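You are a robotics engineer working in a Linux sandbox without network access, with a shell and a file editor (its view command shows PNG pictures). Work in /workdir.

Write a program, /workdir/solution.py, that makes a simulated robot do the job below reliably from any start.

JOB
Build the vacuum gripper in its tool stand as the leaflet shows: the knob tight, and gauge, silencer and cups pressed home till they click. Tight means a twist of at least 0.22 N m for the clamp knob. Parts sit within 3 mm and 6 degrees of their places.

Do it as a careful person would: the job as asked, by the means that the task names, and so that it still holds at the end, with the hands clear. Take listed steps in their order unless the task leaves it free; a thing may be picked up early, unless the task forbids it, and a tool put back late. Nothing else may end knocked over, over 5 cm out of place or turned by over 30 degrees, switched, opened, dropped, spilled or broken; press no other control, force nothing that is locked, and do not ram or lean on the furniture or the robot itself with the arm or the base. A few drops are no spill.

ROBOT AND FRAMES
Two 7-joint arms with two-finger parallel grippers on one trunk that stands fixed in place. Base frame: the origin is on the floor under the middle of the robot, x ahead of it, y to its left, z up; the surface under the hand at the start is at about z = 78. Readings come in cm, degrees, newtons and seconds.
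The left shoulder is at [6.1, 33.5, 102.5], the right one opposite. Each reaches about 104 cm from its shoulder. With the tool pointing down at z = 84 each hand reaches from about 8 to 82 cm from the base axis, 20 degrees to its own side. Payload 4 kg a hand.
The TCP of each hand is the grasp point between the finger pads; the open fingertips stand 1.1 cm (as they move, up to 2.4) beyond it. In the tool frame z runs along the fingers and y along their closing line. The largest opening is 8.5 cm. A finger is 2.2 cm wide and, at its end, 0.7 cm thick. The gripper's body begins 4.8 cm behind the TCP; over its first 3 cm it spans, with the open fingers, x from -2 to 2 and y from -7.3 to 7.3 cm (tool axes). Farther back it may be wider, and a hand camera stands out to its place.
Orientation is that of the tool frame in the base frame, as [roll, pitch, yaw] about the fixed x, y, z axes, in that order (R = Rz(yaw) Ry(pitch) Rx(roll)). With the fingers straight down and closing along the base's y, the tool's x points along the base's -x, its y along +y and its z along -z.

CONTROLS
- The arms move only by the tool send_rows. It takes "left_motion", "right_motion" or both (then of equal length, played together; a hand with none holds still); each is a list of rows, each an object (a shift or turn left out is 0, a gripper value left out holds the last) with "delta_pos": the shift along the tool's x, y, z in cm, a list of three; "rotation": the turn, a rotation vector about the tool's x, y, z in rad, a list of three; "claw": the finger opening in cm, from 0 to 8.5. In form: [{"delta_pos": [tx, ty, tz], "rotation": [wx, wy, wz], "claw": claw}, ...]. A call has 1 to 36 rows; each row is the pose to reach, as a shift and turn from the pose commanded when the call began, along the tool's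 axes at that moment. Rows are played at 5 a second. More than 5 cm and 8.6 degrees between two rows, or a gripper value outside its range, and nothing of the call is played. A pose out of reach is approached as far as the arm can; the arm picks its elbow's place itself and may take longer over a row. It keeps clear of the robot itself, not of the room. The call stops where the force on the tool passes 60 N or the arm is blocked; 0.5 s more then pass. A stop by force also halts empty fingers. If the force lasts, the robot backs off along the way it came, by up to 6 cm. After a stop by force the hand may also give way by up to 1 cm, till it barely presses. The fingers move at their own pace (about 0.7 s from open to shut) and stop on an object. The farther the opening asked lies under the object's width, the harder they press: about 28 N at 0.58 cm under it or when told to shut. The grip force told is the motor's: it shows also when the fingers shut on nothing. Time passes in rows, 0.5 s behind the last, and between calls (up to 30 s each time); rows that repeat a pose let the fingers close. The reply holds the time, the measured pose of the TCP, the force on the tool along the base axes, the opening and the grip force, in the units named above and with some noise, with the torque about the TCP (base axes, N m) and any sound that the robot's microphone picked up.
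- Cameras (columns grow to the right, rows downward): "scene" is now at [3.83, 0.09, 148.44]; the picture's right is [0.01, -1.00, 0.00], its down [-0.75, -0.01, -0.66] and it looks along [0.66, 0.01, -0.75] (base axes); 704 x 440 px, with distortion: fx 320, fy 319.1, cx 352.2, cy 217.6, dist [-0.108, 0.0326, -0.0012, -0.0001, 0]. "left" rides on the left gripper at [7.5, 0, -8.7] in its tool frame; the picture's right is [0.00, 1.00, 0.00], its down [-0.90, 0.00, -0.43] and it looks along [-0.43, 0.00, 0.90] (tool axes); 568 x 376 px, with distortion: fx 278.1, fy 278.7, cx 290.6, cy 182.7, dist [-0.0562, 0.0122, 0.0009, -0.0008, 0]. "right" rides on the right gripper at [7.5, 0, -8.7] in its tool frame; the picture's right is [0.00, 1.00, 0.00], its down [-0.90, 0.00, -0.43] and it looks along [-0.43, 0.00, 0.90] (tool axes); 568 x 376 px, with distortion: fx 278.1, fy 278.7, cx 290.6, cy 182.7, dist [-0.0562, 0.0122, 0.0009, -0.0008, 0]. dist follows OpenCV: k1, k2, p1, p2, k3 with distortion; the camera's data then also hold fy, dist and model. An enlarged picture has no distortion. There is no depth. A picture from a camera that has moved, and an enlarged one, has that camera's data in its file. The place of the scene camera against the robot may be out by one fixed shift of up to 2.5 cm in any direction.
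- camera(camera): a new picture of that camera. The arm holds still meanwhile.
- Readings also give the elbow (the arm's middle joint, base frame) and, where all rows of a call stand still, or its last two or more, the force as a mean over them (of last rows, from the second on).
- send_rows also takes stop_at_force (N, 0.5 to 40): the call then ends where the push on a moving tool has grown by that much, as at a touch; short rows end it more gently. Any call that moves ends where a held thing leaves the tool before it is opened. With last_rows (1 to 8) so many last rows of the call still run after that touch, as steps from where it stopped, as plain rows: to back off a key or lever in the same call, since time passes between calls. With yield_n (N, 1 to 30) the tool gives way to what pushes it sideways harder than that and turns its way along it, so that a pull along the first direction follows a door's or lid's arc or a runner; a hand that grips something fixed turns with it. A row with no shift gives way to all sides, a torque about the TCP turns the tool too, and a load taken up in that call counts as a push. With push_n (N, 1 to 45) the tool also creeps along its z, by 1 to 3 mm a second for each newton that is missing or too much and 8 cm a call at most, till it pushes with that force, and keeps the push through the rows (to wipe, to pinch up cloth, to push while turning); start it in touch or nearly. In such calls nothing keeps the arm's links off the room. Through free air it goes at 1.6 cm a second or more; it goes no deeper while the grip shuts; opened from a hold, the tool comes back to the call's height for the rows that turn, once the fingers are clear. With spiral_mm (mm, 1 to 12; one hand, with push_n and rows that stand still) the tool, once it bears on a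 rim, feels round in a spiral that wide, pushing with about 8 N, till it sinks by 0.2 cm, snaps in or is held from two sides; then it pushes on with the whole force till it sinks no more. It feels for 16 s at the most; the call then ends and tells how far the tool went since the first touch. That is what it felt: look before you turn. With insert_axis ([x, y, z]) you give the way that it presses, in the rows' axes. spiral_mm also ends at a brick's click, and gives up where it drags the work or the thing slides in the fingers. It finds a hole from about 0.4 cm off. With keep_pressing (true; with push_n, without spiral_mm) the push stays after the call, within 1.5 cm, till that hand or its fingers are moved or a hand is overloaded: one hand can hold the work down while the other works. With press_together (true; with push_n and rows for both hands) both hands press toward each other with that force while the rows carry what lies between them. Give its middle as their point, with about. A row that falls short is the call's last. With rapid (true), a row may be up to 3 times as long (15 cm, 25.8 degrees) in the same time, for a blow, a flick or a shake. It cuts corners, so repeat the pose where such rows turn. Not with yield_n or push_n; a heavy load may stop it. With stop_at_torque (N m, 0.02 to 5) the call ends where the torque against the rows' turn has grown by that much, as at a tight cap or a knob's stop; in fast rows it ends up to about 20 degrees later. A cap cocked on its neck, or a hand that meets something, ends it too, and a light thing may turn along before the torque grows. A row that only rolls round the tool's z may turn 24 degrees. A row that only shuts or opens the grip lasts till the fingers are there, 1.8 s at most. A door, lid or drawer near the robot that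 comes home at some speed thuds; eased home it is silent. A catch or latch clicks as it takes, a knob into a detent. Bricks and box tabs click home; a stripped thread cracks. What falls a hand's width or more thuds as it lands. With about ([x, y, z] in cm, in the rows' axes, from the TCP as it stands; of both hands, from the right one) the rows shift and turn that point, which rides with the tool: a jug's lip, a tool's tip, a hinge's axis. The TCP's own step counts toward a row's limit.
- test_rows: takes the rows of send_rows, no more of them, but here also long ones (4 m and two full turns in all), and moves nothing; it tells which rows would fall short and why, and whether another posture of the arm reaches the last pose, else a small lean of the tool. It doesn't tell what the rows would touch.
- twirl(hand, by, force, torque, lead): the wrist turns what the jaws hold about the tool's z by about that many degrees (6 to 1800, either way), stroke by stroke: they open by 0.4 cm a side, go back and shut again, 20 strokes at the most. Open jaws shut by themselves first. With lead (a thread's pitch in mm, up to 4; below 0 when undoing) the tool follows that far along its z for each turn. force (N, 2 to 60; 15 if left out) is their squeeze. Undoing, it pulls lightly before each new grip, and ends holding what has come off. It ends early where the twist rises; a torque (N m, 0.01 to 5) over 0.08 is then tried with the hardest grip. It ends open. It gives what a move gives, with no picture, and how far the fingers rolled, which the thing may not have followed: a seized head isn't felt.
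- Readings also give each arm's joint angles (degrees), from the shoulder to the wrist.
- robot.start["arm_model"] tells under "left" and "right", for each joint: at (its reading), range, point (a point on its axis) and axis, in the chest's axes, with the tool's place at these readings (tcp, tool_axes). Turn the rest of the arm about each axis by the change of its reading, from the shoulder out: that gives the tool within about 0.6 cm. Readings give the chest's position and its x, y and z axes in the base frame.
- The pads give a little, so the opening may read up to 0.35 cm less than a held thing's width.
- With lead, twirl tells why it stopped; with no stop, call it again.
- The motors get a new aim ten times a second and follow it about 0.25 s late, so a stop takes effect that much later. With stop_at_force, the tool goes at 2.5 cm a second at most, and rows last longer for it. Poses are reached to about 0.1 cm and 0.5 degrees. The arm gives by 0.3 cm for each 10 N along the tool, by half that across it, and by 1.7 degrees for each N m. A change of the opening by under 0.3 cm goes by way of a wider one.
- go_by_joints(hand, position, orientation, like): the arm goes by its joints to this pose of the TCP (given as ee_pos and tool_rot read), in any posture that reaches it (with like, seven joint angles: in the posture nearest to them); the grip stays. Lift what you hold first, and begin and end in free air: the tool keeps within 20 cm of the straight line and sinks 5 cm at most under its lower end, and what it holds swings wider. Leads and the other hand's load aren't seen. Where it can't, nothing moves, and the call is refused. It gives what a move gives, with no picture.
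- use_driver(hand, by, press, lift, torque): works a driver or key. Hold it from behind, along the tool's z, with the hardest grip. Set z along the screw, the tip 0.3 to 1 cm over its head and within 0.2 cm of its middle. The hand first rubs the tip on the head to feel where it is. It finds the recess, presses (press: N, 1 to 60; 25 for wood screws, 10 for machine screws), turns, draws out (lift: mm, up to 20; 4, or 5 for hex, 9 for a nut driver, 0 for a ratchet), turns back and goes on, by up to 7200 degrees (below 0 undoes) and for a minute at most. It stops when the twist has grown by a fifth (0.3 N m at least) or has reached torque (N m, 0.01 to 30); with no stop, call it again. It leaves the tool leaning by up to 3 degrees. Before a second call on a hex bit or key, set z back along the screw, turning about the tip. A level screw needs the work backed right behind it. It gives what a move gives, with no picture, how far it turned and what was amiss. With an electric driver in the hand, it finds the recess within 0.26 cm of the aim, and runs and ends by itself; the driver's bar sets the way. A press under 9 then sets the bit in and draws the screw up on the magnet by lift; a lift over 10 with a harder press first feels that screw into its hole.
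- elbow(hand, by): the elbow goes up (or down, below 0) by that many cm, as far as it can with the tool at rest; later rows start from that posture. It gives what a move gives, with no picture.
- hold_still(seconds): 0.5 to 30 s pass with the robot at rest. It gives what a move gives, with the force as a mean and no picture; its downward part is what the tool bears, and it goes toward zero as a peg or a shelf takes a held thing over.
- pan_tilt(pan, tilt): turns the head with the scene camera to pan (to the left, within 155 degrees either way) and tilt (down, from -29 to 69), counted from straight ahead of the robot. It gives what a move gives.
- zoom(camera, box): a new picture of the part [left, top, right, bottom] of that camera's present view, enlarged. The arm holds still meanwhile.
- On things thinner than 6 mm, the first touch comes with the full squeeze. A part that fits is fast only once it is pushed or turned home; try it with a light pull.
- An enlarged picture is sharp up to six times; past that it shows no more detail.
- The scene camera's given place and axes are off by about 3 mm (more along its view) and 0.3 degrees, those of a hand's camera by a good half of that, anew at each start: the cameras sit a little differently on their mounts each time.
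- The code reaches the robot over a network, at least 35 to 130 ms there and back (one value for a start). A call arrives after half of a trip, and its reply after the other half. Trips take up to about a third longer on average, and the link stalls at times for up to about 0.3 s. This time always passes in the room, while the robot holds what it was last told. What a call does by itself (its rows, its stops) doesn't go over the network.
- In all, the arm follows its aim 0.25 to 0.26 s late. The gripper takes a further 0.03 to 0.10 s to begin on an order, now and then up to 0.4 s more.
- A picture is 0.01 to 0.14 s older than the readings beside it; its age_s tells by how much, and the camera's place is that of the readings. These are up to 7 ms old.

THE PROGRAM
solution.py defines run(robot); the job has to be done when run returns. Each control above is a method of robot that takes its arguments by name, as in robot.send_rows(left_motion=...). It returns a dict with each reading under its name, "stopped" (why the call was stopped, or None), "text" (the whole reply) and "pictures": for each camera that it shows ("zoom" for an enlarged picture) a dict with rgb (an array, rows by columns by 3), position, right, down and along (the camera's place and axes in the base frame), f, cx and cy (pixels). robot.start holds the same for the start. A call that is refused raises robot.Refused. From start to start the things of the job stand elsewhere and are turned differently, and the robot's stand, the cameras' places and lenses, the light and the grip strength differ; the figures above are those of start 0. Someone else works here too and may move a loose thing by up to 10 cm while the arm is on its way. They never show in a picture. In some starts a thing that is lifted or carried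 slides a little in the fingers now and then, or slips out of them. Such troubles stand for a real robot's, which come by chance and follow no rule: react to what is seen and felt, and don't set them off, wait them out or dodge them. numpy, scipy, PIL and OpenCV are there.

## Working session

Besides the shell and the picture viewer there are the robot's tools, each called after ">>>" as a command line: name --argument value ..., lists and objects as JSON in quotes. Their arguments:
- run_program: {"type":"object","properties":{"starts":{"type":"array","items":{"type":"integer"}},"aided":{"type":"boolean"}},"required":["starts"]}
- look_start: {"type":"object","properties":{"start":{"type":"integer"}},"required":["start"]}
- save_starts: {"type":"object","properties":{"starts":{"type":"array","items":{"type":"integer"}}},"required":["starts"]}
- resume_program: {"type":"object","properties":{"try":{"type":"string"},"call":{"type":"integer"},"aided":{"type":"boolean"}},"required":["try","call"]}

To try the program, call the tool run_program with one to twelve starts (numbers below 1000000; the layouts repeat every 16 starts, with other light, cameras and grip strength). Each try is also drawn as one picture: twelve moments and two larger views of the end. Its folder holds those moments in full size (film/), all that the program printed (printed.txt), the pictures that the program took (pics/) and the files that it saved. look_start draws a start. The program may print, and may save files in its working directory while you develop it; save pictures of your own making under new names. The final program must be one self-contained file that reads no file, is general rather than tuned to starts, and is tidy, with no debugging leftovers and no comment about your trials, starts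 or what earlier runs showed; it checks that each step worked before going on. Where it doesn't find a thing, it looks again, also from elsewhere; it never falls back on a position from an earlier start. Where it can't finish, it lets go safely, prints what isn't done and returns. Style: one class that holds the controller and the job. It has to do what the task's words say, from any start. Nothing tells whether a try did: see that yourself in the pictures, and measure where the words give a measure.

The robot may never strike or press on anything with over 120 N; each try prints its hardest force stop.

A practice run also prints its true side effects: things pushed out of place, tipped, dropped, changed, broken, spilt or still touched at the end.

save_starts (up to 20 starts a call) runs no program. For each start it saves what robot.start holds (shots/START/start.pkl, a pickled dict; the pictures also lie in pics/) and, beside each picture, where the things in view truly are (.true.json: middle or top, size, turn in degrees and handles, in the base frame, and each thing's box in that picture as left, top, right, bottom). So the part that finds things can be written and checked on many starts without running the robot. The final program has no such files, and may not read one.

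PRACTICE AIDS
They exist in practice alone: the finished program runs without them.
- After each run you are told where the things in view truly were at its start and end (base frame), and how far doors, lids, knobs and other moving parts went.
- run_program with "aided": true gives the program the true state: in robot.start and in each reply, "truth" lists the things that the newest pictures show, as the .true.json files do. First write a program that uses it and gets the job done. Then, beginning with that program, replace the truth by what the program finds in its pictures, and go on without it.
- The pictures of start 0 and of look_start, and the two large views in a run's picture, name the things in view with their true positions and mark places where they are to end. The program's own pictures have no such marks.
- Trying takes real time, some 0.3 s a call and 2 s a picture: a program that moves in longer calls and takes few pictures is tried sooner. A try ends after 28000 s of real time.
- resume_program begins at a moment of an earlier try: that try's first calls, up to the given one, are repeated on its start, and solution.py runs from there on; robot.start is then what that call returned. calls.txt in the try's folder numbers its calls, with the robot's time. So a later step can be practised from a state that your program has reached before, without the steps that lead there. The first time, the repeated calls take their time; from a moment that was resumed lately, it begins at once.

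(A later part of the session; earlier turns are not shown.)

```bash
cd /workdir/dev; cat p4b_find.py p3_fit.py
```

```text
# Ranges of hue, saturation and brightness, for a picture in which the table looks like TABLE_COLOUR.
TABLE_COLOUR = np.array([1.17, 1.0, 0.8])
TINTS = {'dark': ((-60, 0, 0), (300, 0.24, 135)), 'blue': ((190, 0.3, 40), (235, 1, 400)),
         'orange': ((11, 0.45, 90), (28, 1, 400)), 'red': ((-15, 0.3, 60), (12, 1, 400)),
         'green': ((118, 0.25, 40), (170, 1, 400)), 'brass': ((27, 0.43, 50), (58, 1, 400)),
         'white': ((-60, 0, 120), (300, 0.2, 400)), 'steel': ((-60, 0, 90), (300, 0.2, 400))}
DULL = ('dark', 'white', 'steel')
GRID, LEVELS = 1 / 7, np.arange(0.5, 4.6, 0.5)
SHIFTS = corners(np.arange(-7, 8) / 4, np.arange(-7, 8) / 4, (0,))


def tint(view, colour):
    """1 where the view has this colour, else 0."""
    if colour not in view.tints:
        hsv = cv2.cvtColor(view.image * view.balance, cv2.COLOR_RGB2HSV)
        hsv[..., 0] = (hsv[..., 0] + 60) % 360 - 60
        view.tints[colour] = (cv2.inRange(hsv, *np.array(TINTS[colour], float)) > 0).astype(np.float32)
    return view.tints[colour]


def colour_share(model, place, views, coats, blockers=(), behind=0, shifts=(0, 0, 0)):
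    """The share of the visible spots of these coats of the model that have their colour in the views, also
    for several shifts of it at once. Blockers count up to so far behind the spots."""
    hits = [np.zeros((len(np.atleast_2d(shifts)), 1))]
    for view in views:
        for colour, spots in coats:
            points = carry(place, spots[~hidden(model, carry(inverse(place), view.pose[:3, 3]), spots)])
            points = points[in_sight(view, points + behind * unit(points - view.pose[:3, 3]), blockers)]
            if len(points):
                hits.append(sample(tint(view, colour), project(view, points + np.reshape(shifts, (-1, 1, 3)))))
    return np.hstack(hits).mean(1).squeeze()[()]


def edges_near(view, pixels):
    """For each of eight directions, how clear an edge that runs so is to be seen within so many pixels."""
    if pixels not in view.tints:
        (dx, dy), layers = view.slopes, []
        disc = cv2.getStructuringElement(cv2.MORPH_ELLIPSE, [2 * pixels + 1] * 2)
        for a in np.arange(8, dtype=np.float32) * np.float32(np.pi / 8):
            along, across = [np.linalg.norm(dx * np.cos(b) + dy * np.sin(b), axis=2) for b in (a, a + np.pi / 2)]
            clear = ramp(across - 1.5 * along - view.grain)
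            layers.append(cv2.dilate(clear / (clear + 4), disc))
        view.tints[pixels] = np.array(layers)
    return view.tints[pixels]


def promising(model, places, shifts, views, blockers=()):
    """These poses, each moved by the best of the shifts, in the order of how well the views' edges and
    colours bear them out."""
    found = []
    for place in places:
        seen, total = np.zeros(len(shifts)), 1.0
        for view in views:
            edges = visible_edges(model, place, view, blockers)
            points = carry(place, edges[:, :3])
            along = project(view, carry(place, edges[:, :3] + 0.01 * edges[:, 3:6])) - project(view, points)
            layer = np.rint(np.arctan2(along[:, 1], along[:, 0]) * 8 / np.pi).astype(int) % 8
            x, y = np.rint(project(view, points + shifts[:, None])).astype(int).clip(0, view.size - 1).T
            blur = round(0.12 * view.f / np.linalg.norm(places[0][:3, 3] - view.pose[:3, 3]))
            seen, total = seen + edges[:, 6] @ edges_near(view, blur)[layer[:, None], y, x], total + edges[:, 6].sum()
        merit = seen / total + 0.6 * colour_share(model, place, views, model.coats, blockers, 0, shifts)
        found.append((merit.max(), shifted(place, shifts[merit.argmax()])))
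    return [place for _, place in sorted(found, key=lambda f: -f[0])]


def turned_about(model, place, yaws, tips=(0,)):
    """The pose turned about the model's middle, by these angles about the upright and up or down."""
    middle, level = pose(carry(place, model.skin.mean(0))), unit(np.cross(UP, place[:3, 2]))
    return [middle @ spin(yaw) @ pose(turn=tip * level) @ inverse(middle) @ place for yaw in yaws for tip in tips]


def spill(part, place, views):
    """The share of a bright part's colour, in and around its outline, that lies outside of the outline."""
    if part.colour in DULL:
        return 0.0
    steps, outside, total = np.linspace(-1, 1, 31) * (part.model.radius + 1.2), 0.0, 1.0
    for view in views:
        points = carry(place, part.model.middle) + corners(steps, steps, (0,)) @ view.pose[:3, :3].T
        eye, local = carry(inverse(place), view.pose[:3, 3]), carry(inverse(place), points)
        coloured = sample(tint(view, part.colour), project(view, points)[None])[0]
        outside += coloured[~hidden(part.model, eye, 2 * local - eye, 0.2)].sum()
        total += coloured.sum()
    return outside / total


def from_above(chart, view, image, z):
    """The view's image of the plane at height z, drawn on the chart's grid."""
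    pixels = np.array([[0, 0], [1, 0], [1, 0.5], [0, 0.5]]) * view.size
    cells = (on_level(view, pixels, z)[:, :2] - chart.origin) / GRID
    return cv2.warpPerspective(image, cv2.getPerspectiveTransform(*np.float32([pixels, cells])), chart.size)


def in_core(station, points):
    """Which points lie where the scan sees best."""
    return np.linalg.norm(points[..., :2] - station.at, axis=-1) < 14


def chart_of(station, floor, rise=0):
    """A map of the table, or of a plane so far above it, around the raised points of a scan. For each of
    several heights it holds how the edges run that the views show there, as cosine and sine of the doubled angle."""
    near = (np.abs(station.points[:, :2] - station.at).max(1) < 22) & (station.points[:, 2] < floor + 7)
    points, views = np.vstack([station.points[near, :2], station.at]), station.views
    origin = points.min(0) - 16
    size = tuple(((points.max(0) + 16 - origin) / GRID).astype(int))
    chart = Bag(origin=origin, size=size, views=views, floor=floor + rise, trays=[] if rise else station.trays,
                lines=[])
    empty = np.ones(size[::-1], np.uint8)
    empty[tuple(((points - origin) / GRID).astype(int).T[::-1])] = 0
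    chart.away = cv2.distanceTransform(empty, cv2.DIST_L2, 3) * GRID
    for z in chart.floor + LEVELS:
        total, count = 0, 0.3
        for view in views:
            image, free = from_above(chart, view, view.image, z), from_above(chart, view, view.free, z) > 0.99
            dx, dy = cv2.Scharr(image, -1, 1, 0) / 32, cv2.Scharr(image, -1, 0, 1) / 32
            xx, yy, xy = [cv2.transform(p, np.ones((1, 3))) for p in (dx * dx, dy * dy, dx * dy)]
            total += np.dstack([xx - yy, 2 * xy]) * (free / (xx + yy + (4 + view.grain) ** 2))[..., None]
            count += free.astype(np.float32)[..., None]
        chart.lines.append(cv2.GaussianBlur(total / count, (0, 0), 0.7))
    chart.lines = np.array(chart.lines).reshape(-1, 2)
    return chart


def resting(model, turn):
    """The model's pose when, turned like this, it lies on the plane z = 0 with its middle over the origin."""
    place = pose(turn=turn)
    return shifted(place, -np.r_[carry(place, model.middle)[:2], carry(place, model.corners)[:, 2].min()])


def spread(items, count, weights=None):
    """So many of the items, evenly picked."""
    sums = np.cumsum(np.ones(len(items)) if weights is None else weights)
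    return items[np.searchsorted(sums, (np.arange(count) + 0.5) * sums[-1] / count)]


def proposals(chart, part, rest, yaws):
    """Where on the chart the part might lie in this resting pose, as (merit, pose), the best first."""
    model, (width, height) = part.model, chart.size
    eye = carry(inverse(rest), 100 * UP)
    edges = edges_from(model, eye)
    along = edges[:, 3:6] @ rest[:3, :3].T
    along = spread(np.c_[carry(rest, edges[:, :3]), along], 90, edges[:, 6] * np.hypot(*along[:, :2].T))
    level = np.abs(along[:, 2:3] + 0.2 - LEVELS).argmin(1) * width * height
    spots = np.vstack([points for colour, points in model.coats if colour == part.colour])
    spots = spread(carry(rest, spots[~hidden(model, eye, spots)]), 20)
    z = chart.floor + 0.2 + spots[:, 2].mean()
    colour = sum(from_above(chart, v, tint(v, part.colour) * v.free, z) for v in chart.views)
    colour /= sum(from_above(chart, v, v.free, z) for v in chart.views) + 0.1
    gate = (cv2.GaussianBlur(colour, (0, 0), 0.8 / GRID) > 0.15) & (chart.away < 0.3 * model.radius + 1.2)
    if len(yaws) > 1:
        gate[1::2] = gate[:, 1::2] = False
    cells, merits, turns = np.flatnonzero(gate), np.zeros(width * height), np.zeros(width * height)
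    for yaw in yaws:
        turn = spin(yaw)
        steps = [np.rint(carry(turn, p)[:, :2] / GRID).astype(int) @ [1, width] for p in (along[:, :3], spots)]
        share = colour.ravel()[cells[:, None] + steps[1]].mean(1)
        kept, share = cells[share > 0.25], share[share > 0.25]
        doubled = 2 * (np.arctan2(along[:, 4], along[:, 3]) + np.radians(yaw))
        wanted = -np.c_[np.cos(doubled), np.sin(doubled)].astype(np.float32) / len(doubled)
        merit = np.tensordot(chart.lines[kept[:, None] + steps[0] + level], wanted) * np.minimum(0.4 + share, 1)
        better = merit > merits[kept]
        merits[kept[better]], turns[kept[better]] = merit[better], yaw
    best_nearby = cv2.dilate(merits.reshape(height, -1), np.ones((13, 13))).ravel()
    peaks = np.flatnonzero((merits > 0.2) & (merits == best_nearby))
    places = np.c_[chart.origin + GRID * np.c_[peaks % width, peaks // width], np.full(len(peaks), chart.floor)]
    for tray in chart.trays:
        places[off_rim(tray, places) < 0, 2] += TRAY_FLOOR
    return [(merits[peaks[i]], pose(places[i], (0, 0, turns[peaks[i]])) @ rest) for i in np.argsort(-merits[peaks])]


def thing_of(part, place, score):
    """A part on the map. hazy: it was only sighted on top of the work, where that is often false; fast: it was
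    felt to go home; moves: how often it was set down again."""
    return Bag(part=part, model=part.model, pose=place, score=score, seat=None, hazy=False, fast=False, moves=0)


def rests_near(model, turns, hint):
    """The poses in which the part can rest, in these ways, where the rough pose has it."""
    foot = (*carry(hint, model.middle)[:2], carry(hint, model.corners)[:, 2].min())
    yaws = heading(hint) + np.r_[-3:4:3, 177:184:3] if model.radius > 5 else range(0, 360, 15)
    return [pose(foot, (0, 0, yaw)) @ resting(model, turn)
            for turn in turns for yaw in (yaws if max(turn) % 180 or model.radius > 5 else [0])]


def sightings(chart, part, least, also_lying=False):
    """Where the chart's views show this kind of part with at least this score. The chart tells little about
    how a part lies on its side, so that is sought in the views themselves."""
    def sighting(place, score):
        score -= ramp(0.5 - colour_share(model, place, views, model.coats))
        return thing_of(part, place, score - min(ramp(spill(part, place, views) - 0.1), 0.4) * (score > least))

    def lying_sighting(start):
        place, match = fit(model, start, views, (0.3, 0.3, 0.1, 4, 4, 10), reach=0.2, axes=np.eye(4))
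        bright = [coat for coat in model.coats if coat[0] not in DULL]
        return sighting(place, 1.6 * match + (0.5 * colour_share(model, place, views, bright) - 0.15 if bright else 0))

    model, views, found, hints = part.model, chart.views, [], []
    lying = [turn for turn in part.rests if max(turn) % 180]
    for turn in part.rests if also_lying else [turn for turn in part.rests if turn not in lying]:
        yaws = range(0, 360, 4) if model.radius > 5 else range(0, 360, 12) if turn in lying else [0]
        for merit, place in proposals(chart, part, resting(model, turn), yaws)[:len(part.seats) + 2]:
            hints.append((merit, place))
            if turn not in lying:
                place, match = fit(model, place, views, (0.5, 0.5, 0.2, 1, 1, 3), axes=np.eye(4))
                found.append(sighting(place, merit + match))
    tried = [carry(thing.pose, model.middle) for thing in found if thing.score > 1.35]
    for _, hint in sorted(hints, key=lambda hint: -hint[0]) if also_lying and lying else ():
        middle = carry(hint, model.middle)
        if len(tried) < 8 and all(np.linalg.norm((at - middle)[:2]) > 1.5 for at in tried):
            tried.append(middle)
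            starts = promising(model, rests_near(model, lying, hint), SHIFTS, views)[:3]
            found.append(max(map(lying_sighting, starts), key=lambda thing: thing.score))
    return [thing for thing in found if thing.score > least]


def locate(part, place, views, blockers):
    """Measures a part's pose in close views, from a rough one; gives the pose and the agreement."""
    def refined(start):
        fits = [fit(model, start, views, free, blockers, 0.4)]
        if tilt_of(start) < 20:
            fits.append(fit(model, upright(start, start[2, 3]), views, level, blockers, 0.5))
            fits.append(fit(model, fits[1][0], views, free, blockers, 0.25))
        found, match = max(fits, key=lambda f: f[1] + 0.11 * (tilt_of(f[0]) < 0.3))
        if part.facings:
            slack = level if tilt_of(found) < 0.3 else free
            return fit(model, max((found @ spin(a) for a in part.facings), key=facing), views, slack, blockers, 0.15)
        return found, match

    def facing(candidate):
        return (agreement(model, candidate, views, blockers, 0.06 if model.marks else 0.03)
                + colour_share(model, candidate, views, model.marks, blockers))

    model, level, free = part.model, (1, 1, 0.5, 0.01, 0.01, 8), (1, 1, 0.5, 8, 8, 8)
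    first = refined(place)
    if first[1] > 0.75:
        return first
    lying = tilt_of(place) > 20
    yaws, tips = (0, -6, 6) if lying or model.radius > 5 else (0,), (0, -12, 12) if lying else (0,)
    near = turned_about(model, place, yaws, tips)
    groups = [shifted(start, dz * UP) for start in near for dz in (0, -0.4, 0.4)], rests_near(model, part.rests, place)
    starts = [start for group in groups for start in promising(model, group, SHIFTS, views, blockers)[:3]]
    others = [(found, match) for found, match in map(refined, starts) if match > first[1] + 0.1
              and np.linalg.norm((carry(found, model.skin) - carry(place, model.skin)).mean(0)) < 2.2]
    return max(others + [first], key=lambda f: f[1])


# ------------------------------------------------------------------------------------ pictures


def view_of(picture):
    """A picture without distortion, with its camera and its colour gradients."""
    axes = Rotation.from_matrix(np.c_[picture['right'], picture['down'], picture['along']])
    image = cv2.GaussianBlur(picture['rgb'].astype(np.float32), (0, 0), 0.8)
    slopes = [cv2.Scharr(image, -1, 1, 0) / 32, cv2.Scharr(image, -1, 0, 1) / 32]
    return Bag(pose=pose(picture['position'], axes.as_rotvec(degrees=True)), f=picture['f'], image=image,
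               centre=np.array([picture['cx'], picture['cy']]), size=np.array(image.shape[1::-1]), slopes=slopes,
               grain=1.5 * float(np.median(np.linalg.norm(slopes[0][::4, ::4], axis=2))), blockers=[], tints={})


def project(view, points):
    local = carry(inverse(view.pose), points)
    return view.centre + view.f * local[..., :2] / np.maximum(local[..., 2:], 0.1)


def sample(image, pixels):
    """The image's values at an (n, m, 2) array of pixels; 0 outside of it."""
    return cv2.remap(image, pixels.astype(np.float32), None, cv2.INTER_LINEAR)


def in_sight(view, points, blockers):
    """Which points are in the picture and behind none of the blockers, given as (model, pose)."""
    pixels = project(view, points)
    seen = ((pixels > 4) & (pixels < view.size - 5)).all(1)
    for model, place in [*view.blockers, *blockers]:
        back = inverse(place)
        eye, local = carry(back, view.pose[:3, 3]), carry(back, points)
        rays = unit(local - eye)
        near = seen & (np.linalg.norm(np.cross(rays, model.middle - eye), axis=1) < model.radius + 0.1)
        if near.any():
            seen[near] = ~hidden(model, eye, local[near], 0.0)
    return seen


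def visible_edges(model, place, view, blockers):
    edges = edges_from(model, carry(inverse(place), view.pose[:3, 3]))
    return edges[in_sight(view, carry(place, edges[:, :3]), blockers)]


def match_edges(edges, place, view, reach):
    """Seeks each edge point within reach (cm) across its edge. Gives the offsets found (cm), their
    weights, and the direction in space along which each offset lies."""
    points = carry(place, edges[:, :3])
    tangents = edges[:, 3:6] @ place[:3, :3].T
    pixels = project(view, points)
    along = project(view, points + 0.01 * tangents) - pixels
    across = unit(along) @ np.array([[0, 1], [-1, 0]])
    local = carry(inverse(view.pose), points)
    scale = view.f / local[:, 2]
    span = max(reach * scale.mean(), 1.6)
    steps = np.arange(-np.ceil(2 * span) - 1, np.ceil(2 * span) + 2) / 2
    slopes = [sample(image, pixels[:, None] + steps[:, None] * across[:, None]) for image in view.slopes]
    a, b = across[:, :1, None], across[:, 1:, None]
    strength = np.linalg.norm(slopes[0] * a + slopes[1] * b, axis=2)
    aslant = np.linalg.norm(slopes[1] * a - slopes[0] * b, axis=2)
    low, mid, high = strength[:, :-2], strength[:, 1:-1], strength[:, 2:]
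    clear = np.maximum(mid - 1.5 * aslant[:, 1:-1] - view.grain, 0)
    merit = (mid >= low) * (mid > high) * clear / (clear + 4)
    rows = np.arange(len(edges))
    best = (merit * np.exp(-(steps[1:-1] / span) ** 2)).argmax(1)
    low, mid, high = low[rows, best], mid[rows, best], high[rows, best]
    offset = steps[best + 1] + 0.25 * (high - low) / np.maximum(2 * mid - low - high, 1e-6)
    ways = np.c_[across, -(across * local[:, :2]).sum(1) / local[:, 2]] @ view.pose[:3, :3].T
    length = edges[:, 6] * np.linalg.norm(along, axis=1) / (0.01 * scale)
    return Bag(points=points, ways=ways, offset=offset / scale, merit=merit[rows, best], length=length,
               span=span / scale.mean(), pixel=1 / scale.mean())


def equations(match, about):
    """Weighted linear equations of the match for a small shift and turn (radians) in the frame about."""
    ways = match.ways @ about[:3, :3]
    rows = np.c_[ways, np.cross(carry(inverse(about), match.points), ways)]
    trust = match.merit * match.length / (1 + (match.offset / (0.35 * match.span)) ** 2) ** 2
    weight = np.sqrt(trust) / (0.004 + 0.5 * match.pixel)
    return rows * weight[:, None], match.offset * weight


def solve(system):
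    """The least-squares solution of several blocks of linear equations."""
    return np.linalg.lstsq(*[np.concatenate(blocks) for blocks in zip(*system)], rcond=None)[0]


def agreement(model, place, views, blockers=(), within=0.015):
    """The share of the visible edges' length that the pictures show where the model has it."""
    edges = [visible_edges(model, place, view, blockers) for view in views]
    matches = [match_edges(e, place, view, 2 * within) for e, view in zip(edges, views) if len(e)]
    found = sum(m.length @ (np.minimum(m.merit * 3, 1) * (np.abs(m.offset) < within + m.pixel)) for m in matches)
    return found / max(sum(m.length.sum() for m in matches), 3.0)


def fit(model, place, views, slack, blockers=(), reach=0.3, axes=None):
    """Moves the model till its edges lie on the pictures' edges; gives its pose and the agreement. slack
    holds how far the given pose may be off: three shifts and three turns about the model's middle, along
    the model's own axes unless others are given."""
    centre = pose(model.middle, (0, 0, 0) if axes is None else turn_of(inverse(place) @ axes))
    stiffness = 1 / np.r_[slack[:3], np.radians(slack[3:])]
    first = place
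    for level in np.geomspace(reach, 0.03, 4):
        edges = [visible_edges(model, place, view, blockers) for view in views]
        for _ in range(3):
            matches = [match_edges(e, place, v, level) for e, v in zip(edges, views) if len(e)]
            back = inverse(place @ centre) @ first @ centre
            system = [equations(m, place @ centre) for m in matches]
            system.append((np.diag(stiffness), stiffness * np.r_[back[:3, 3], np.radians(turn_of(back))]))
            step = solve(system)
            place = place @ centre @ pose(step[:3], np.degrees(step[3:])) @ inverse(centre)
    return place, agreement(model, place, views, blockers)


def guess_mount(model, place, views, rise):
    """First guesses for fit_mount, from how far the thing seems shifted in each of the views."""
    def merit(shift):
        match = match_edges(edges, shifted(place, shift), view, 0.1)
        return match.merit @ match.length

    steps, system = np.arange(-0.9, 1, 0.15), [(np.diag([0.01, 0.01, 0.15 / rise, 0.05, 0.05]), np.zeros(5))]
    for view in views:
        view.pose = view.tool @ MOUNT
        edges, across = visible_edges(model, place, view, []), view.pose[:3, :2].T
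        if len(edges):
            system.append((np.c_[across, -np.eye(2)], across @ max(corners(steps, steps, (0,)), key=merit)))
    step = solve(system)
    return shifted(place, step[:3]), MOUNT @ pose((*step[3:], 0))


def fit_mount(model, first, views, rise):
    """Fits a level thing's pose, whose height may be off by rise, and the camera's mount on the hand
    together, from views at several hand poses."""
    stiffness = 1 / np.r_[5, 5, rise, np.radians([0.01, 0.01, 20]), 0.15, 0.15, 0.3, np.radians([0.2, 0.2, 0.2])]
    place, mount = guess_mount(model, first, views, rise)
    for level in np.repeat([0.3, 0.2, 0.12, 0.08, 0.05, 0.04], 4):
        backs = inverse(place) @ first, inverse(mount) @ MOUNT
        back = np.concatenate([np.r_[b[:3, 3], np.radians(turn_of(b))] for b in backs])
        system = [(np.diag(stiffness), stiffness * back)]
        for view in views:
            view.pose = view.tool @ mount
            edges = visible_edges(model, place, view, [])
            if len(edges):
                match = match_edges(edges, place, view, level)
                rows, offsets = equations(match, place)
                system.append((np.c_[rows, -equations(match, view.pose)[0]], offsets))
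        step = solve(system)
        place, mount = place @ pose(step[:3], np.degrees(step[3:6])), mount @ pose(step[6:9], np.degrees(step[9:]))
    return place, mount
```

```bash
cd /workdir/dev; cat p2_parts.py p2b_table.py p5_arm.py p4_stereo.py
```

```text
# --------------------------------------------------------------------------------------- parts

MOUNT = pose((7.5, 0, -8.7), (0, -25.5, 0)) @ spin(90)


def pin(at, radius, tip, foot, neck, top):
    return turned('steel', [(radius, foot), (radius, neck), (tip, top)], at, rims=[0, 2])


def stem():
    return turned('steel', [(0.3, 0), (0.475, 0.24), (0.475, 1.0)])


def nipples():
    return [pin((x, 0), 0.42, 0.22, 1.4, 3.8, 4.2) for x in (-7.2, 7.2)]


MODELS = {
    'stand': shape(
        brick('dark', (-8.5, 8.5), (-5.5, 5.5), (0, 1.6)),
        frame((-7.5, 7.5), (-5.0, -4.2), 1.6), frame((-2.43, 2.43), (-1.82, 1.82), 1.6),
        mark('white', line((-7, -4.6, 1.6), (7, -4.6, 1.6))[:, :3])),
    'flange': shape(
        plain('', corners((-2.0, 2.0), (-1.4, 1.4), (0, 0.8))),
        turned('steel', [(2.8, 0.8), (2.8, 1.4)], rims=[0, 1]), pin((0, 0), 0.4, 0.3, 1.4, 6.6, 6.8),
        *[pin((x, 0), 0.25, 0.12, 1.4, 2.0, 2.3) for x in (-1.9, 1.9)]),
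    'block': shape(
        brick('blue', (-7.2, 7.2), (-1.7, 1.7), (0, 2.4)), ring(0.455, 2.4),
        *[ring(0.3, 2.4, (x, 0)) for x in (-1.9, 1.9)],
        *[ring(r, 2.4, (x, 0)) for x in (-5.6, 5.6) for r in (0.58, 1.36)],
        *[pin((x, x), 0.22, 0.09, 2.4, 2.82, 3.08) for x in (-1.28, 1.28)],
        mark('white', circle(0.97, 2.4, (-5.6, 0))), mark('brass', circle(0.97, 2.4, (5.6, 0)))),
    'black': shape(
        brick('dark', (-8.5, -1.15), (-1.1, 1.1), (0, 1.4)), brick('dark', (1.15, 8.5), (-1.1, 1.1), (0, 1.4)),
        brick('dark', (-1.15, 1.15), (-1.1, 1.1), (0, 0.7)), ring(0.46, 0.7),
        *[ring(0.28, 1.4, (x, 0)) for x in (-1.81, 1.81)], *nipples()),
    'orange': shape(
        brick('orange', (-8.5, -1.15), (-1.1, 1.1), (0, 1.4)), brick('orange', (1.15, 8.5), (-1.1, 1.1), (0, 1.4)),
        brick('orange', (-1.15, 1.15), (-1.1, 1.1), (0.7, 1.4)), ring(0.46, 1.4), *nipples()),
    'knob': shape(
        turned('red', [(0.9, 0), (0.9, 0.5)]),
        turned('red', [(1.69, 0.5), (1.69, 1.84), (1.64, 1.9)], rims=[2]), ring(0.435, 1.9)),
    'gauge': shape(
        stem(), nut('brass', 0.78, (1.0, 2.6)),
        turned('white', [(1.595, 2.6), (1.595, 3.95)], rims=[1]), ring(0.17, 3.99),
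        mark('red', line((0.2, -0.2, 3.97), (0.7, -0.7, 3.97))[:, :3])),
    'silencer': shape(
        stem(), nut('brass', 0.87, (1.0, 1.55)),
        turned('brass', [(0.86, 1.55), (0.86, 3.86), (0.76, 4.1), (0.52, 4.2)])),
    'sleeve': shape(
        turned('brass', [(0.84, 0), (0.895, 0.06), (0.895, 1.74), (0.84, 1.8)], rims=[0, 3]),
        ring(0.475, 1.8), ring(0.475, 0)),
    'cup': shape(
        turned('green', [(0.88, 0), (0.88, 0.8)]),
        turned('green', [(0.88, 0.8), (1.35, 1.1), (1.35, 1.26), (1.0, 1.5)], rims=[1]),
        turned('green', [(1.0, 1.5), (1.45, 1.8), (1.45, 1.95), (1.1, 2.2)], rims=[1]),
        turned('green', [(1.1, 2.2), (1.647, 2.7)], rims=[1])),
}


def fingertip(width):
    """How far the fingertips stand beyond the TCP at this opening."""
    return np.sqrt(5.715 ** 2 - (width / 2 - 0.55) ** 2) - 3.28


@lru_cache(maxsize=None)
def hand_model(width, with_camera=True):
    """The fingers, gripper body, wrist and camera in the tool frame."""
    inner, tip = width / 2, fingertip(width)
    pad = corners((-1.12, 1.12), (inner, inner + 0.75), (tip - 3.8, tip))
    back = np.vstack([corners((-0.75, 0.75), (inner + 0.7, inner + 1.3), (tip - 0.55,)),
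                      corners((-0.75, 0.75), (inner + 0.7, inner + 1.6), (tip - 3.8,))])
    links = np.vstack([corners((-1.4, 1.4), (inner + 0.1, inner + 1.6), (tip - 3.9,)),
                       corners((-1.4, 1.4), (inner + 3.2,), (tip - 4.6,)),
                       corners((-1.95, 1.95), (0.5, 5.8 + 0.18 * width), (-6.5, -10.0))])
    bodies = [p * [1, side, 1] for p in (pad, back, links) for side in (-1, 1)]
    bodies.append(corners((-2.0, 2.0), (-3.0, 3.0), (-10.0, -4.8)))
    if with_camera:
        bodies += [np.vstack([circle(3.9, -10.5, count=12), circle(4.8, -14, count=12), circle(4.8, -33, count=12)]),
                   carry(MOUNT, corners((-2.2, 2.2), (-2.2, 2.2), (-3.2, 0.2))),
                   corners((2.0, 7.4), (-4.8, 4.8), (-17.5, -12.0))]
    return shape(*[plain('', b) for b in bodies])


ANY_TURN = tuple(range(0, 360, 15))


def hold(at, width, depth, spins=ANY_TURN, cost=0, final=True, aside=0, rock=0):
    """A way to grip a part: the point between the pads, the width there, how far the fingertips go past
    the point, the directions of the closing line, how far the point is off the pads' middle, and how far
    the part can rock from pad to pad. With a hold that is not final the part is only moved."""
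    return Bag(at=at, width=width, depth=depth, spins=spins, cost=cost, final=final, aside=aside, rock=rock)


def bar_holds(places):
    flat = [hold((x, 0, 0.9), 2.2, 0.7, (0, 180), 0.8 * abs(x)) for x in places]
    return flat + [hold((x, 0, 3.0), 0.84, 1.0, (90, 270), 8, final=False) for x in (-7.2, 7.2)]


BLOCK_HOLDS = [hold((x, 0, z), 3.4, depth, (0, 180), cost + 1.5 * abs(x))
               for z, depth, cost in ((1.5, 1.0, 0), (1.9, 0.5, 6)) for x in (0, -3, 3)]
KNOB_HOLDS = [hold((0, 0, 1.2), 3.4, 0.6), hold((0, 0, 1.5), 3.4, 0.3, cost=6)]
SLEEVE_HOLDS = [hold((0, 0, 1.0), 1.8, 0.6), hold((0, 0, 1.4), 1.8, 0.2, cost=6),
                *[hold((0, 0, 1.0), 1.8, 0.6, cost=4, aside=aside) for aside in (-0.65, 0.65)]]
CUP_HOLDS = [hold((0, 0, 2.4), 3.25, 1.3, rock=5), hold((0, 0, 2.4), 3.25, 0.5, cost=6, rock=5)]


def part_of(kind, name, colour, holds=(), seats=(), entry=0.0, turns=ANY_TURN, facings=(), tips=(), clicks=False):
    """seats: host and pose on it; entry: how far above its seat the part first meets the host; turns: the
    turns at which it fits; facings: the turns to tell apart; tips: how it can lie other than upright."""
    return Bag(kind=kind, name=name, colour=colour, model=MODELS[kind], holds=holds, seats=seats, entry=entry,
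               turns=turns, facings=facings, rests=((0, 0, 0), *tips), clicks=clicks)


def on_nipples(z):
    return [(arm, pose((x, 0, z))) for arm in ('black', 'orange') for x in (-7.2, 7.2)]


STAND = part_of('stand', 'tool stand', 'dark', facings=(0, 180))
LEAFLET = (
    part_of('flange', 'tool flange', 'steel', [hold((0, 0, 3.8), 0.8, 1.0)], [('stand', pose((0, 0, 0.8)))],
            0.8, (0, 180), range(0, 180, 4), [(0, 115, 0)]),
    part_of('block', 'ejector block', 'blue', BLOCK_HOLDS, [('flange', pose((0, 0, 1.4)))], 5.4, (0,), (0, 180)),
    part_of('black', 'black cross arm', 'dark', bar_holds((-1.3, 1.3, -2.8, 2.8, -4.3, 4.3)),
            [('block', pose((0, 0, 2.4), (0, 0, 45)))], 3.0, (0, 180)),
    part_of('orange', 'orange cross arm', 'orange', bar_holds((-2.8, 2.8, -4.3, 4.3)),
            [('black', spin(90))], 3.0, (0, 180)),
    part_of('knob', 'clamp knob', 'red', KNOB_HOLDS, [('flange', pose((0, 0, 5.2)))],
            1.6, tips=[(0, 90, 0), (0, 180, 0)]),
    part_of('gauge', 'vacuum gauge', 'white', [hold((0, 0, 3.3), 3.2, 0.7)], [('block', pose((-5.6, 0, 1.4)))],
            1.0, facings=range(0, 360, 2), tips=[(0, 65, 0), (0, 83, 0), (0, 180, 0)], clicks=True),
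    part_of('silencer', 'silencer', 'brass', [hold((0, 0, 2.9), 1.72, 1.0)], [('block', pose((5.6, 0, 1.4)))],
            1.0, facings=range(0, 60, 5), tips=[(0, 90, 0)], clicks=True),
    part_of('sleeve', 'spacer sleeve', 'brass', SLEEVE_HOLDS, on_nipples(1.4), 2.8, tips=[(0, 90, 0)]),
    part_of('cup', 'suction cup', 'green', CUP_HOLDS, on_nipples(3.2),
            1.0, tips=[(0, 80, 0), (0, 180, 0)], clicks=True),
)
THREAD_PITCH, THREAD_TRAVEL, TIGHT = 0.125, 0.8, 0.34
TRAY_HALF, TRAY_WALL, TRAY_FLOOR, TRAY_HEIGHT = np.array([13.87, 11.62]), 0.34, 0.4, 1.4


# ----------------------------------------------------------------------------------------- arms

DOWN = np.diag([-1.0, 1.0, -1.0, 1.0])
SIDE = {'left': 1, 'right': -1}
UPPER_ARM, FOREARM, WRIST = 42.1, 31.5, 31.0
LONGEST_SPAN, MOST_BEND, LEAST_DROOP = 72.7, 112, 16
MOST_ACROSS = 24  # how far a hand may go past the robot's middle while the other one is parked
PLAY = 0.9  # how much wider than a part the fingers are opened


def hand_pose(at, yaw, lean=(0, 0, 0)):
    """A tool pose from its place, its yaw when pointing down (0: camera toward the robot) and its lean."""
    return pose(at, lean) @ spin(yaw) @ DOWN


def hand_terms(tool):
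    """The reverse of hand_pose, as one vector: place, yaw, lean."""
    lean = swing(-UP, tool[:3, 2])
    return np.r_[tool[:3, 3], heading(inverse(lean) @ tool @ DOWN), turn_of(lean)]


def between(a, b, step=4.5, laps=0):
    """Poses from a (left out) to b; laps adds so many whole turns of the wrist."""
    start, change = hand_terms(a), hand_terms(b) - hand_terms(a)
    change[3] = wrap(change[3]) + 360 * laps
    count = int(max(np.linalg.norm(change[:3]) / step, np.hypot(change[3], np.linalg.norm(change[4:])) / 7.8)) + 1
    return [hand_pose(t[:3], t[3], t[4:]) for t in start + np.outer(np.arange(1, count + 1) / count, change)]


def rows_of(origin, poses):
    """The poses as rows for the robot, with turns that go on past half a circle."""
    rows, last = [], np.zeros(3)
    for step in inverse(origin) @ np.array(poses):
        turn = turn_of(step)
        last = min((turn, turn - 360 * unit(turn)), key=lambda t: np.linalg.norm(t - last))
        rows.append({'delta_pos': step[:3, 3].tolist(), 'rotation': np.radians(last).tolist()})
    return rows


def bearing(hand, at):
    """The direction of the point as seen from the hand's shoulder."""
    return float(np.degrees(np.arctan2(at[1] - hand.shoulder[1], at[0] - hand.shoulder[0])))


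def posture(hand, tools):
    """The arm for these tool poses with its elbow at the highest: the span from shoulder to wrist, the
    normal of the arm's plane, the wrist's bend, the part of it in that plane, and the last joint's angle."""
    tools = np.asarray(tools)
    axis, across = tools[..., :3, 2], tools[..., :3, 1]
    wrist = tools[..., :3, 3] - WRIST * axis - hand.shoulder
    span, normal = np.linalg.norm(wrist, axis=-1), unit(np.cross(UP, wrist))
    cosine = np.clip((span ** 2 + FOREARM ** 2 - UPPER_ARM ** 2) / (2 * span * FOREARM), -1, 1)[..., None]
    forearm = unit(wrist) * cosine + np.cross(normal, unit(wrist)) * np.sqrt(1 - cosine ** 2)
    hinge = np.cross(forearm, axis)
    roll = np.arctan2(SIDE[hand.name] * (np.cross(hinge, across) * axis).sum(-1), (hinge * across).sum(-1))
    return Bag(span=span, normal=normal, bend=np.degrees(np.arccos((forearm * axis).sum(-1).clip(-1, 1))),
               droop=np.degrees(np.arcsin((hinge * normal).sum(-1).clip(-1, 1))), roll=wrap(np.degrees(roll) + 180))


def within_reach(hand, tool, pivot=None):
    """The tool pose, leaned about the pivot as far as the arm's length and the wrist's range ask."""
    pivot = pose(tool[:3, 3] if pivot is None else pivot)
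    inward = pivot @ pose(turn=-0.5 * unit(np.cross(UP, pivot[:3, 3] - hand.shoulder))) @ inverse(pivot)
    for _ in range(100):
        arm = posture(hand, tool)
        if arm.span > LONGEST_SPAN or arm.bend > MOST_BEND:
            tool = inward @ tool
        elif arm.droop < LEAST_DROOP:
            tool = inverse(inward) @ tool
        else:
            break
    return tool


def gap(model, place, points, limit):
    """How far the nearest of the points is from the model, up to the limit."""
    box = carry(place, model.corners)
    near = points[((points > box.min(0) - limit) & (points < box.max(0) + limit)).all(1)]
    return distance(model, carry(inverse(place), near)).min(initial=limit)


def strain(hand, tools, rise):
    """How awkward these tool poses are for the arm; infinite unless it can also lift the tool by rise."""
    arm, wrists = posture(hand, tools), tools[..., :3, 3] - WRIST * tools[..., :3, 2]
    lean = np.degrees(np.arccos(np.clip(-tools[..., 2, 2], -1, 1)))
    across = np.maximum(-SIDE[hand.name] * tools[..., 1, 3], -SIDE[hand.name] * wrists[..., 1])
    cost = (0.1 * lean + 0.004 * lean ** 2 + 0.7 * ramp(arm.span - 69) + 0.08 * ramp(np.abs(arm.roll) - 120)
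            + 0.2 * ramp(arm.bend - 94) + 0.3 * ramp(32 - arm.droop) + 0.5 * ramp(across - 14))
    span = np.linalg.norm(wrists + rise * UP - hand.shoulder, axis=-1)
    possible = (span < LONGEST_SPAN) & (arm.bend < MOST_BEND) & (arm.droop > LEAST_DROOP) & (across < MOST_ACROSS)
    return np.where(possible & (np.abs(arm.roll) < 158) & (lean < 56), cost, np.inf)


def lowest(tools, width):
    """The height of the lowest fingertip corner at these tool poses."""
    tips = corners((-1.12, 1.12), (-width / 2 - 1.2, width / 2 + 1.2), (fingertip(width),))
    return (tools[..., 2, :3] @ tips.T).min(-1) + tools[..., 2, 3]


def grasps(thing):
    """All the ways to take the thing where it lies: the tool's pose, the thing's pose in the tool once the
    fingers are shut, the hold and a cost. On flat faces the fingers may come down a little askew."""
    found, support = [], carry(thing.pose, thing.model.corners)[:, 2].min()
    tilt = tilt_of(thing.pose)
    downhill = np.degrees(np.arctan2(thing.pose[2, 1], thing.pose[2, 0])) if tilt > 20 else 0
    for way in thing.part.holds:
        is_round = way.spins is ANY_TURN
        for pitch in range(-175, 180, 5):
            if abs(abs(pitch) - tilt) > 56:
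                continue
            own = pose(way.at, (0, pitch, 0)) @ DOWN @ pose((way.aside, 0, way.depth - fingertip(way.width)))
            own = shifted(own, ramp(0.2 - lowest(own, way.width)) * (abs(pitch) < 60) * UP)
            for turn in way.spins:
                about = pose(way.at) @ spin(turn + downhill * is_round) @ inverse(pose(way.at))
                for roll in (0, -5, 5, -10, 10) if way.final and not is_round else (0,):
                    askew = pose(way.at) @ pose(turn=(roll, 0, 0)) @ inverse(pose(way.at))
                    tool = thing.pose @ askew @ about @ own
                    tool = shifted(tool, ramp(support + 0.2 - lowest(tool, way.width)) * UP)
                    grip = inverse(tool) @ thing.pose @ askew
                    cost = way.cost + 0.7 * abs(roll)
                    found.append(Bag(thing=thing, hold=way, tool=tool, grip=grip, cost=cost, crowding=None))
    return found


def rays_of(view, pixels):
    """The directions in which the camera sees these pixels."""
    return np.concatenate([(pixels - view.centre) / view.f, np.ones_like(pixels[..., :1])], -1) @ view.pose[:3, :3].T


def on_level(view, pixels, z):
    """The points at height z that the camera sees at these pixels."""
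    rays = rays_of(view, np.asarray(pixels, float))
    return view.pose[:3, 3] + rays * ((z - view.pose[2, 3]) / np.minimum(rays[..., 2], -0.1))[..., None]


def free_pixels(view):
    """1 where the view shows no part of the hand and is not at its border, else 0."""
    coarse = np.stack(np.meshgrid(*[np.arange(0, s, 4.0) for s in view.size]), -1)
    (model, tool), = view.blockers
    eye = carry(inverse(tool), view.pose[:3, 3])
    covered = hidden(model, eye, eye + 30 * rays_of(view, coarse.reshape(-1, 2)) @ tool[:3, :3], 0.3)
    free = cv2.resize(1 - covered.reshape(coarse.shape[:2]).astype(np.float32), tuple(view.size)) > 0.99
    return cv2.erode(free.astype(np.float32), np.ones((5, 5)), borderValue=0)


def relief(first, others, floor):
    """Points in space on the edges that the first view shows, found by sweeping a level plane upward
    till the other views agree with it."""
    def smooth(image):
        return cv2.GaussianBlur(image, (0, 0), 2.0)

    def detail(view):
        log = np.log(view.image + 20)
        fine = log - cv2.GaussianBlur(log, (0, 0), 2.5)
        return np.dstack([fine / np.sqrt(smooth((fine ** 2).sum(2)) + 0.01 ** 2)[..., None], view.free])

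    own, details = detail(first), [detail(view) for view in others]
    above = first.pose[2, 3] - floor
    base = max(np.linalg.norm(view.pose[:3, 3] - first.pose[:3, 3]) for view in others)
    heights = first.pose[2, 3] - 1 / np.arange(1 / (above + 1.5), 1 / (0.5 * above), 1 / (first.f * base))
    box = np.array([[0, 0], [1, 0], [1, 0.5], [0, 0.5]]) * first.size
    textured = (smooth((own[..., :3] ** 2).sum(2)) > 0.7) & (first.free > 0)
    textured &= cv2.Canny(*[np.int16(16 * s) for s in first.slopes], 16 * (2 + first.grain), 16 * (3 + first.grain)) > 0
    costs = np.ones((len(heights), textured.sum()), np.float32)
    for cost, z in zip(costs, heights):
        total, count = 0.1, 0.1
        for view, image in zip(others, details):
            warp = cv2.getPerspectiveTransform(*np.float32([project(view, on_level(first, box, z)), box]))
            error = cv2.warpPerspective(image, warp, tuple(first.size)) - own
            valid = error[..., 3][textured] > -0.01
            total += valid * smooth(cv2.transform(error * error, np.ones((1, 4))))[textured]
            count += valid
        cost[:] = np.where(count > 2, total / count, 1 if z > floor + 7 else total / count + 0.05)
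    best = costs[1:-1].argmin(0) + 1
    low, mid, high = [np.take_along_axis(costs, (best + i)[None], 0)[0] for i in (-1, 0, 1)]
    rival = np.where(np.abs(np.arange(len(heights))[:, None] - best) > 3, costs, 9).min(0)
    z = np.interp(best + (low - high) / np.maximum(2 * (low + high - 2 * mid), 1e-6), np.arange(len(heights)), heights)
    sure = (mid < 0.28) & (rival > 2 * mid + 0.05)
    points = on_level(first, np.argwhere(textured)[sure, ::-1], z[sure])
    return points[cKDTree(points).query_ball_point(points, 1.0, return_length=True) > 9]


def off_rim(tray, points):
    """How far the points are outside of the middle of the tray's wall, seen from above."""
    return (np.abs(carry(inverse(tray), points)[:, :2]) - TRAY_HALF).max(1)


def rim_of(tray):
    """Points along the inner and the outer edge of the tray's rim."""
    halves = [TRAY_HALF + side * TRAY_WALL / 2 for side in (-1, 1)]
    quarters = [np.linspace(start, half, 50) for half in halves for start in np.diag(half)]
    flat = np.vstack([np.vstack(quarters) * (x, y) for x in (-1, 1) for y in (-1, 1)])
    return carry(tray, np.c_[flat, np.full(len(flat), TRAY_HEIGHT)])


def trays_among(points, floor):
    """The poses of the trays whose rims show among the points."""
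    def tray(terms):
        return pose((*terms[:2], floor), (0, 0, terms[2]))

    low = points[np.abs(points[:, 2] - floor - TRAY_HEIGHT) < 0.5]
    cells, patch = corners(np.arange(20, 100, 1 / 3), np.arange(-70, 70, 1 / 3), (0,)), np.arange(-56, 57) / 3
    away = cKDTree(low[:, :2]).query(cells[:, :2], distance_upper_bound=1.5)[0].reshape(240, 420)
    near, patch, scores, found = np.exp(-(away / 0.4) ** 2), corners(patch, patch, (0,)), [], []
    for yaw in range(0, 180, 2):
        outline = (np.abs(off_rim(spin(yaw), patch)) < 1 / 6).reshape(113, 113)
        scores.append(cv2.filter2D(np.float32(near), -1, outline / outline.sum(), borderType=cv2.BORDER_CONSTANT))
    scores = np.reshape(scores, (90, -1))
    while scores.max() > 0.62:
        half_yaw, cell = np.unravel_index(scores.argmax(), scores.shape)
        start = np.r_[cells[cell, :2], 2 * half_yaw]
        rim = low[np.abs(off_rim(tray(start), low)) < 0.8]
        found.append(tray(least_squares(lambda terms: off_rim(tray(terms), rim), start, loss='cauchy', f_scale=0.2).x))
        scores[:, np.linalg.norm(cells - cells[cell], axis=1) < 20] = 0
    return found
```

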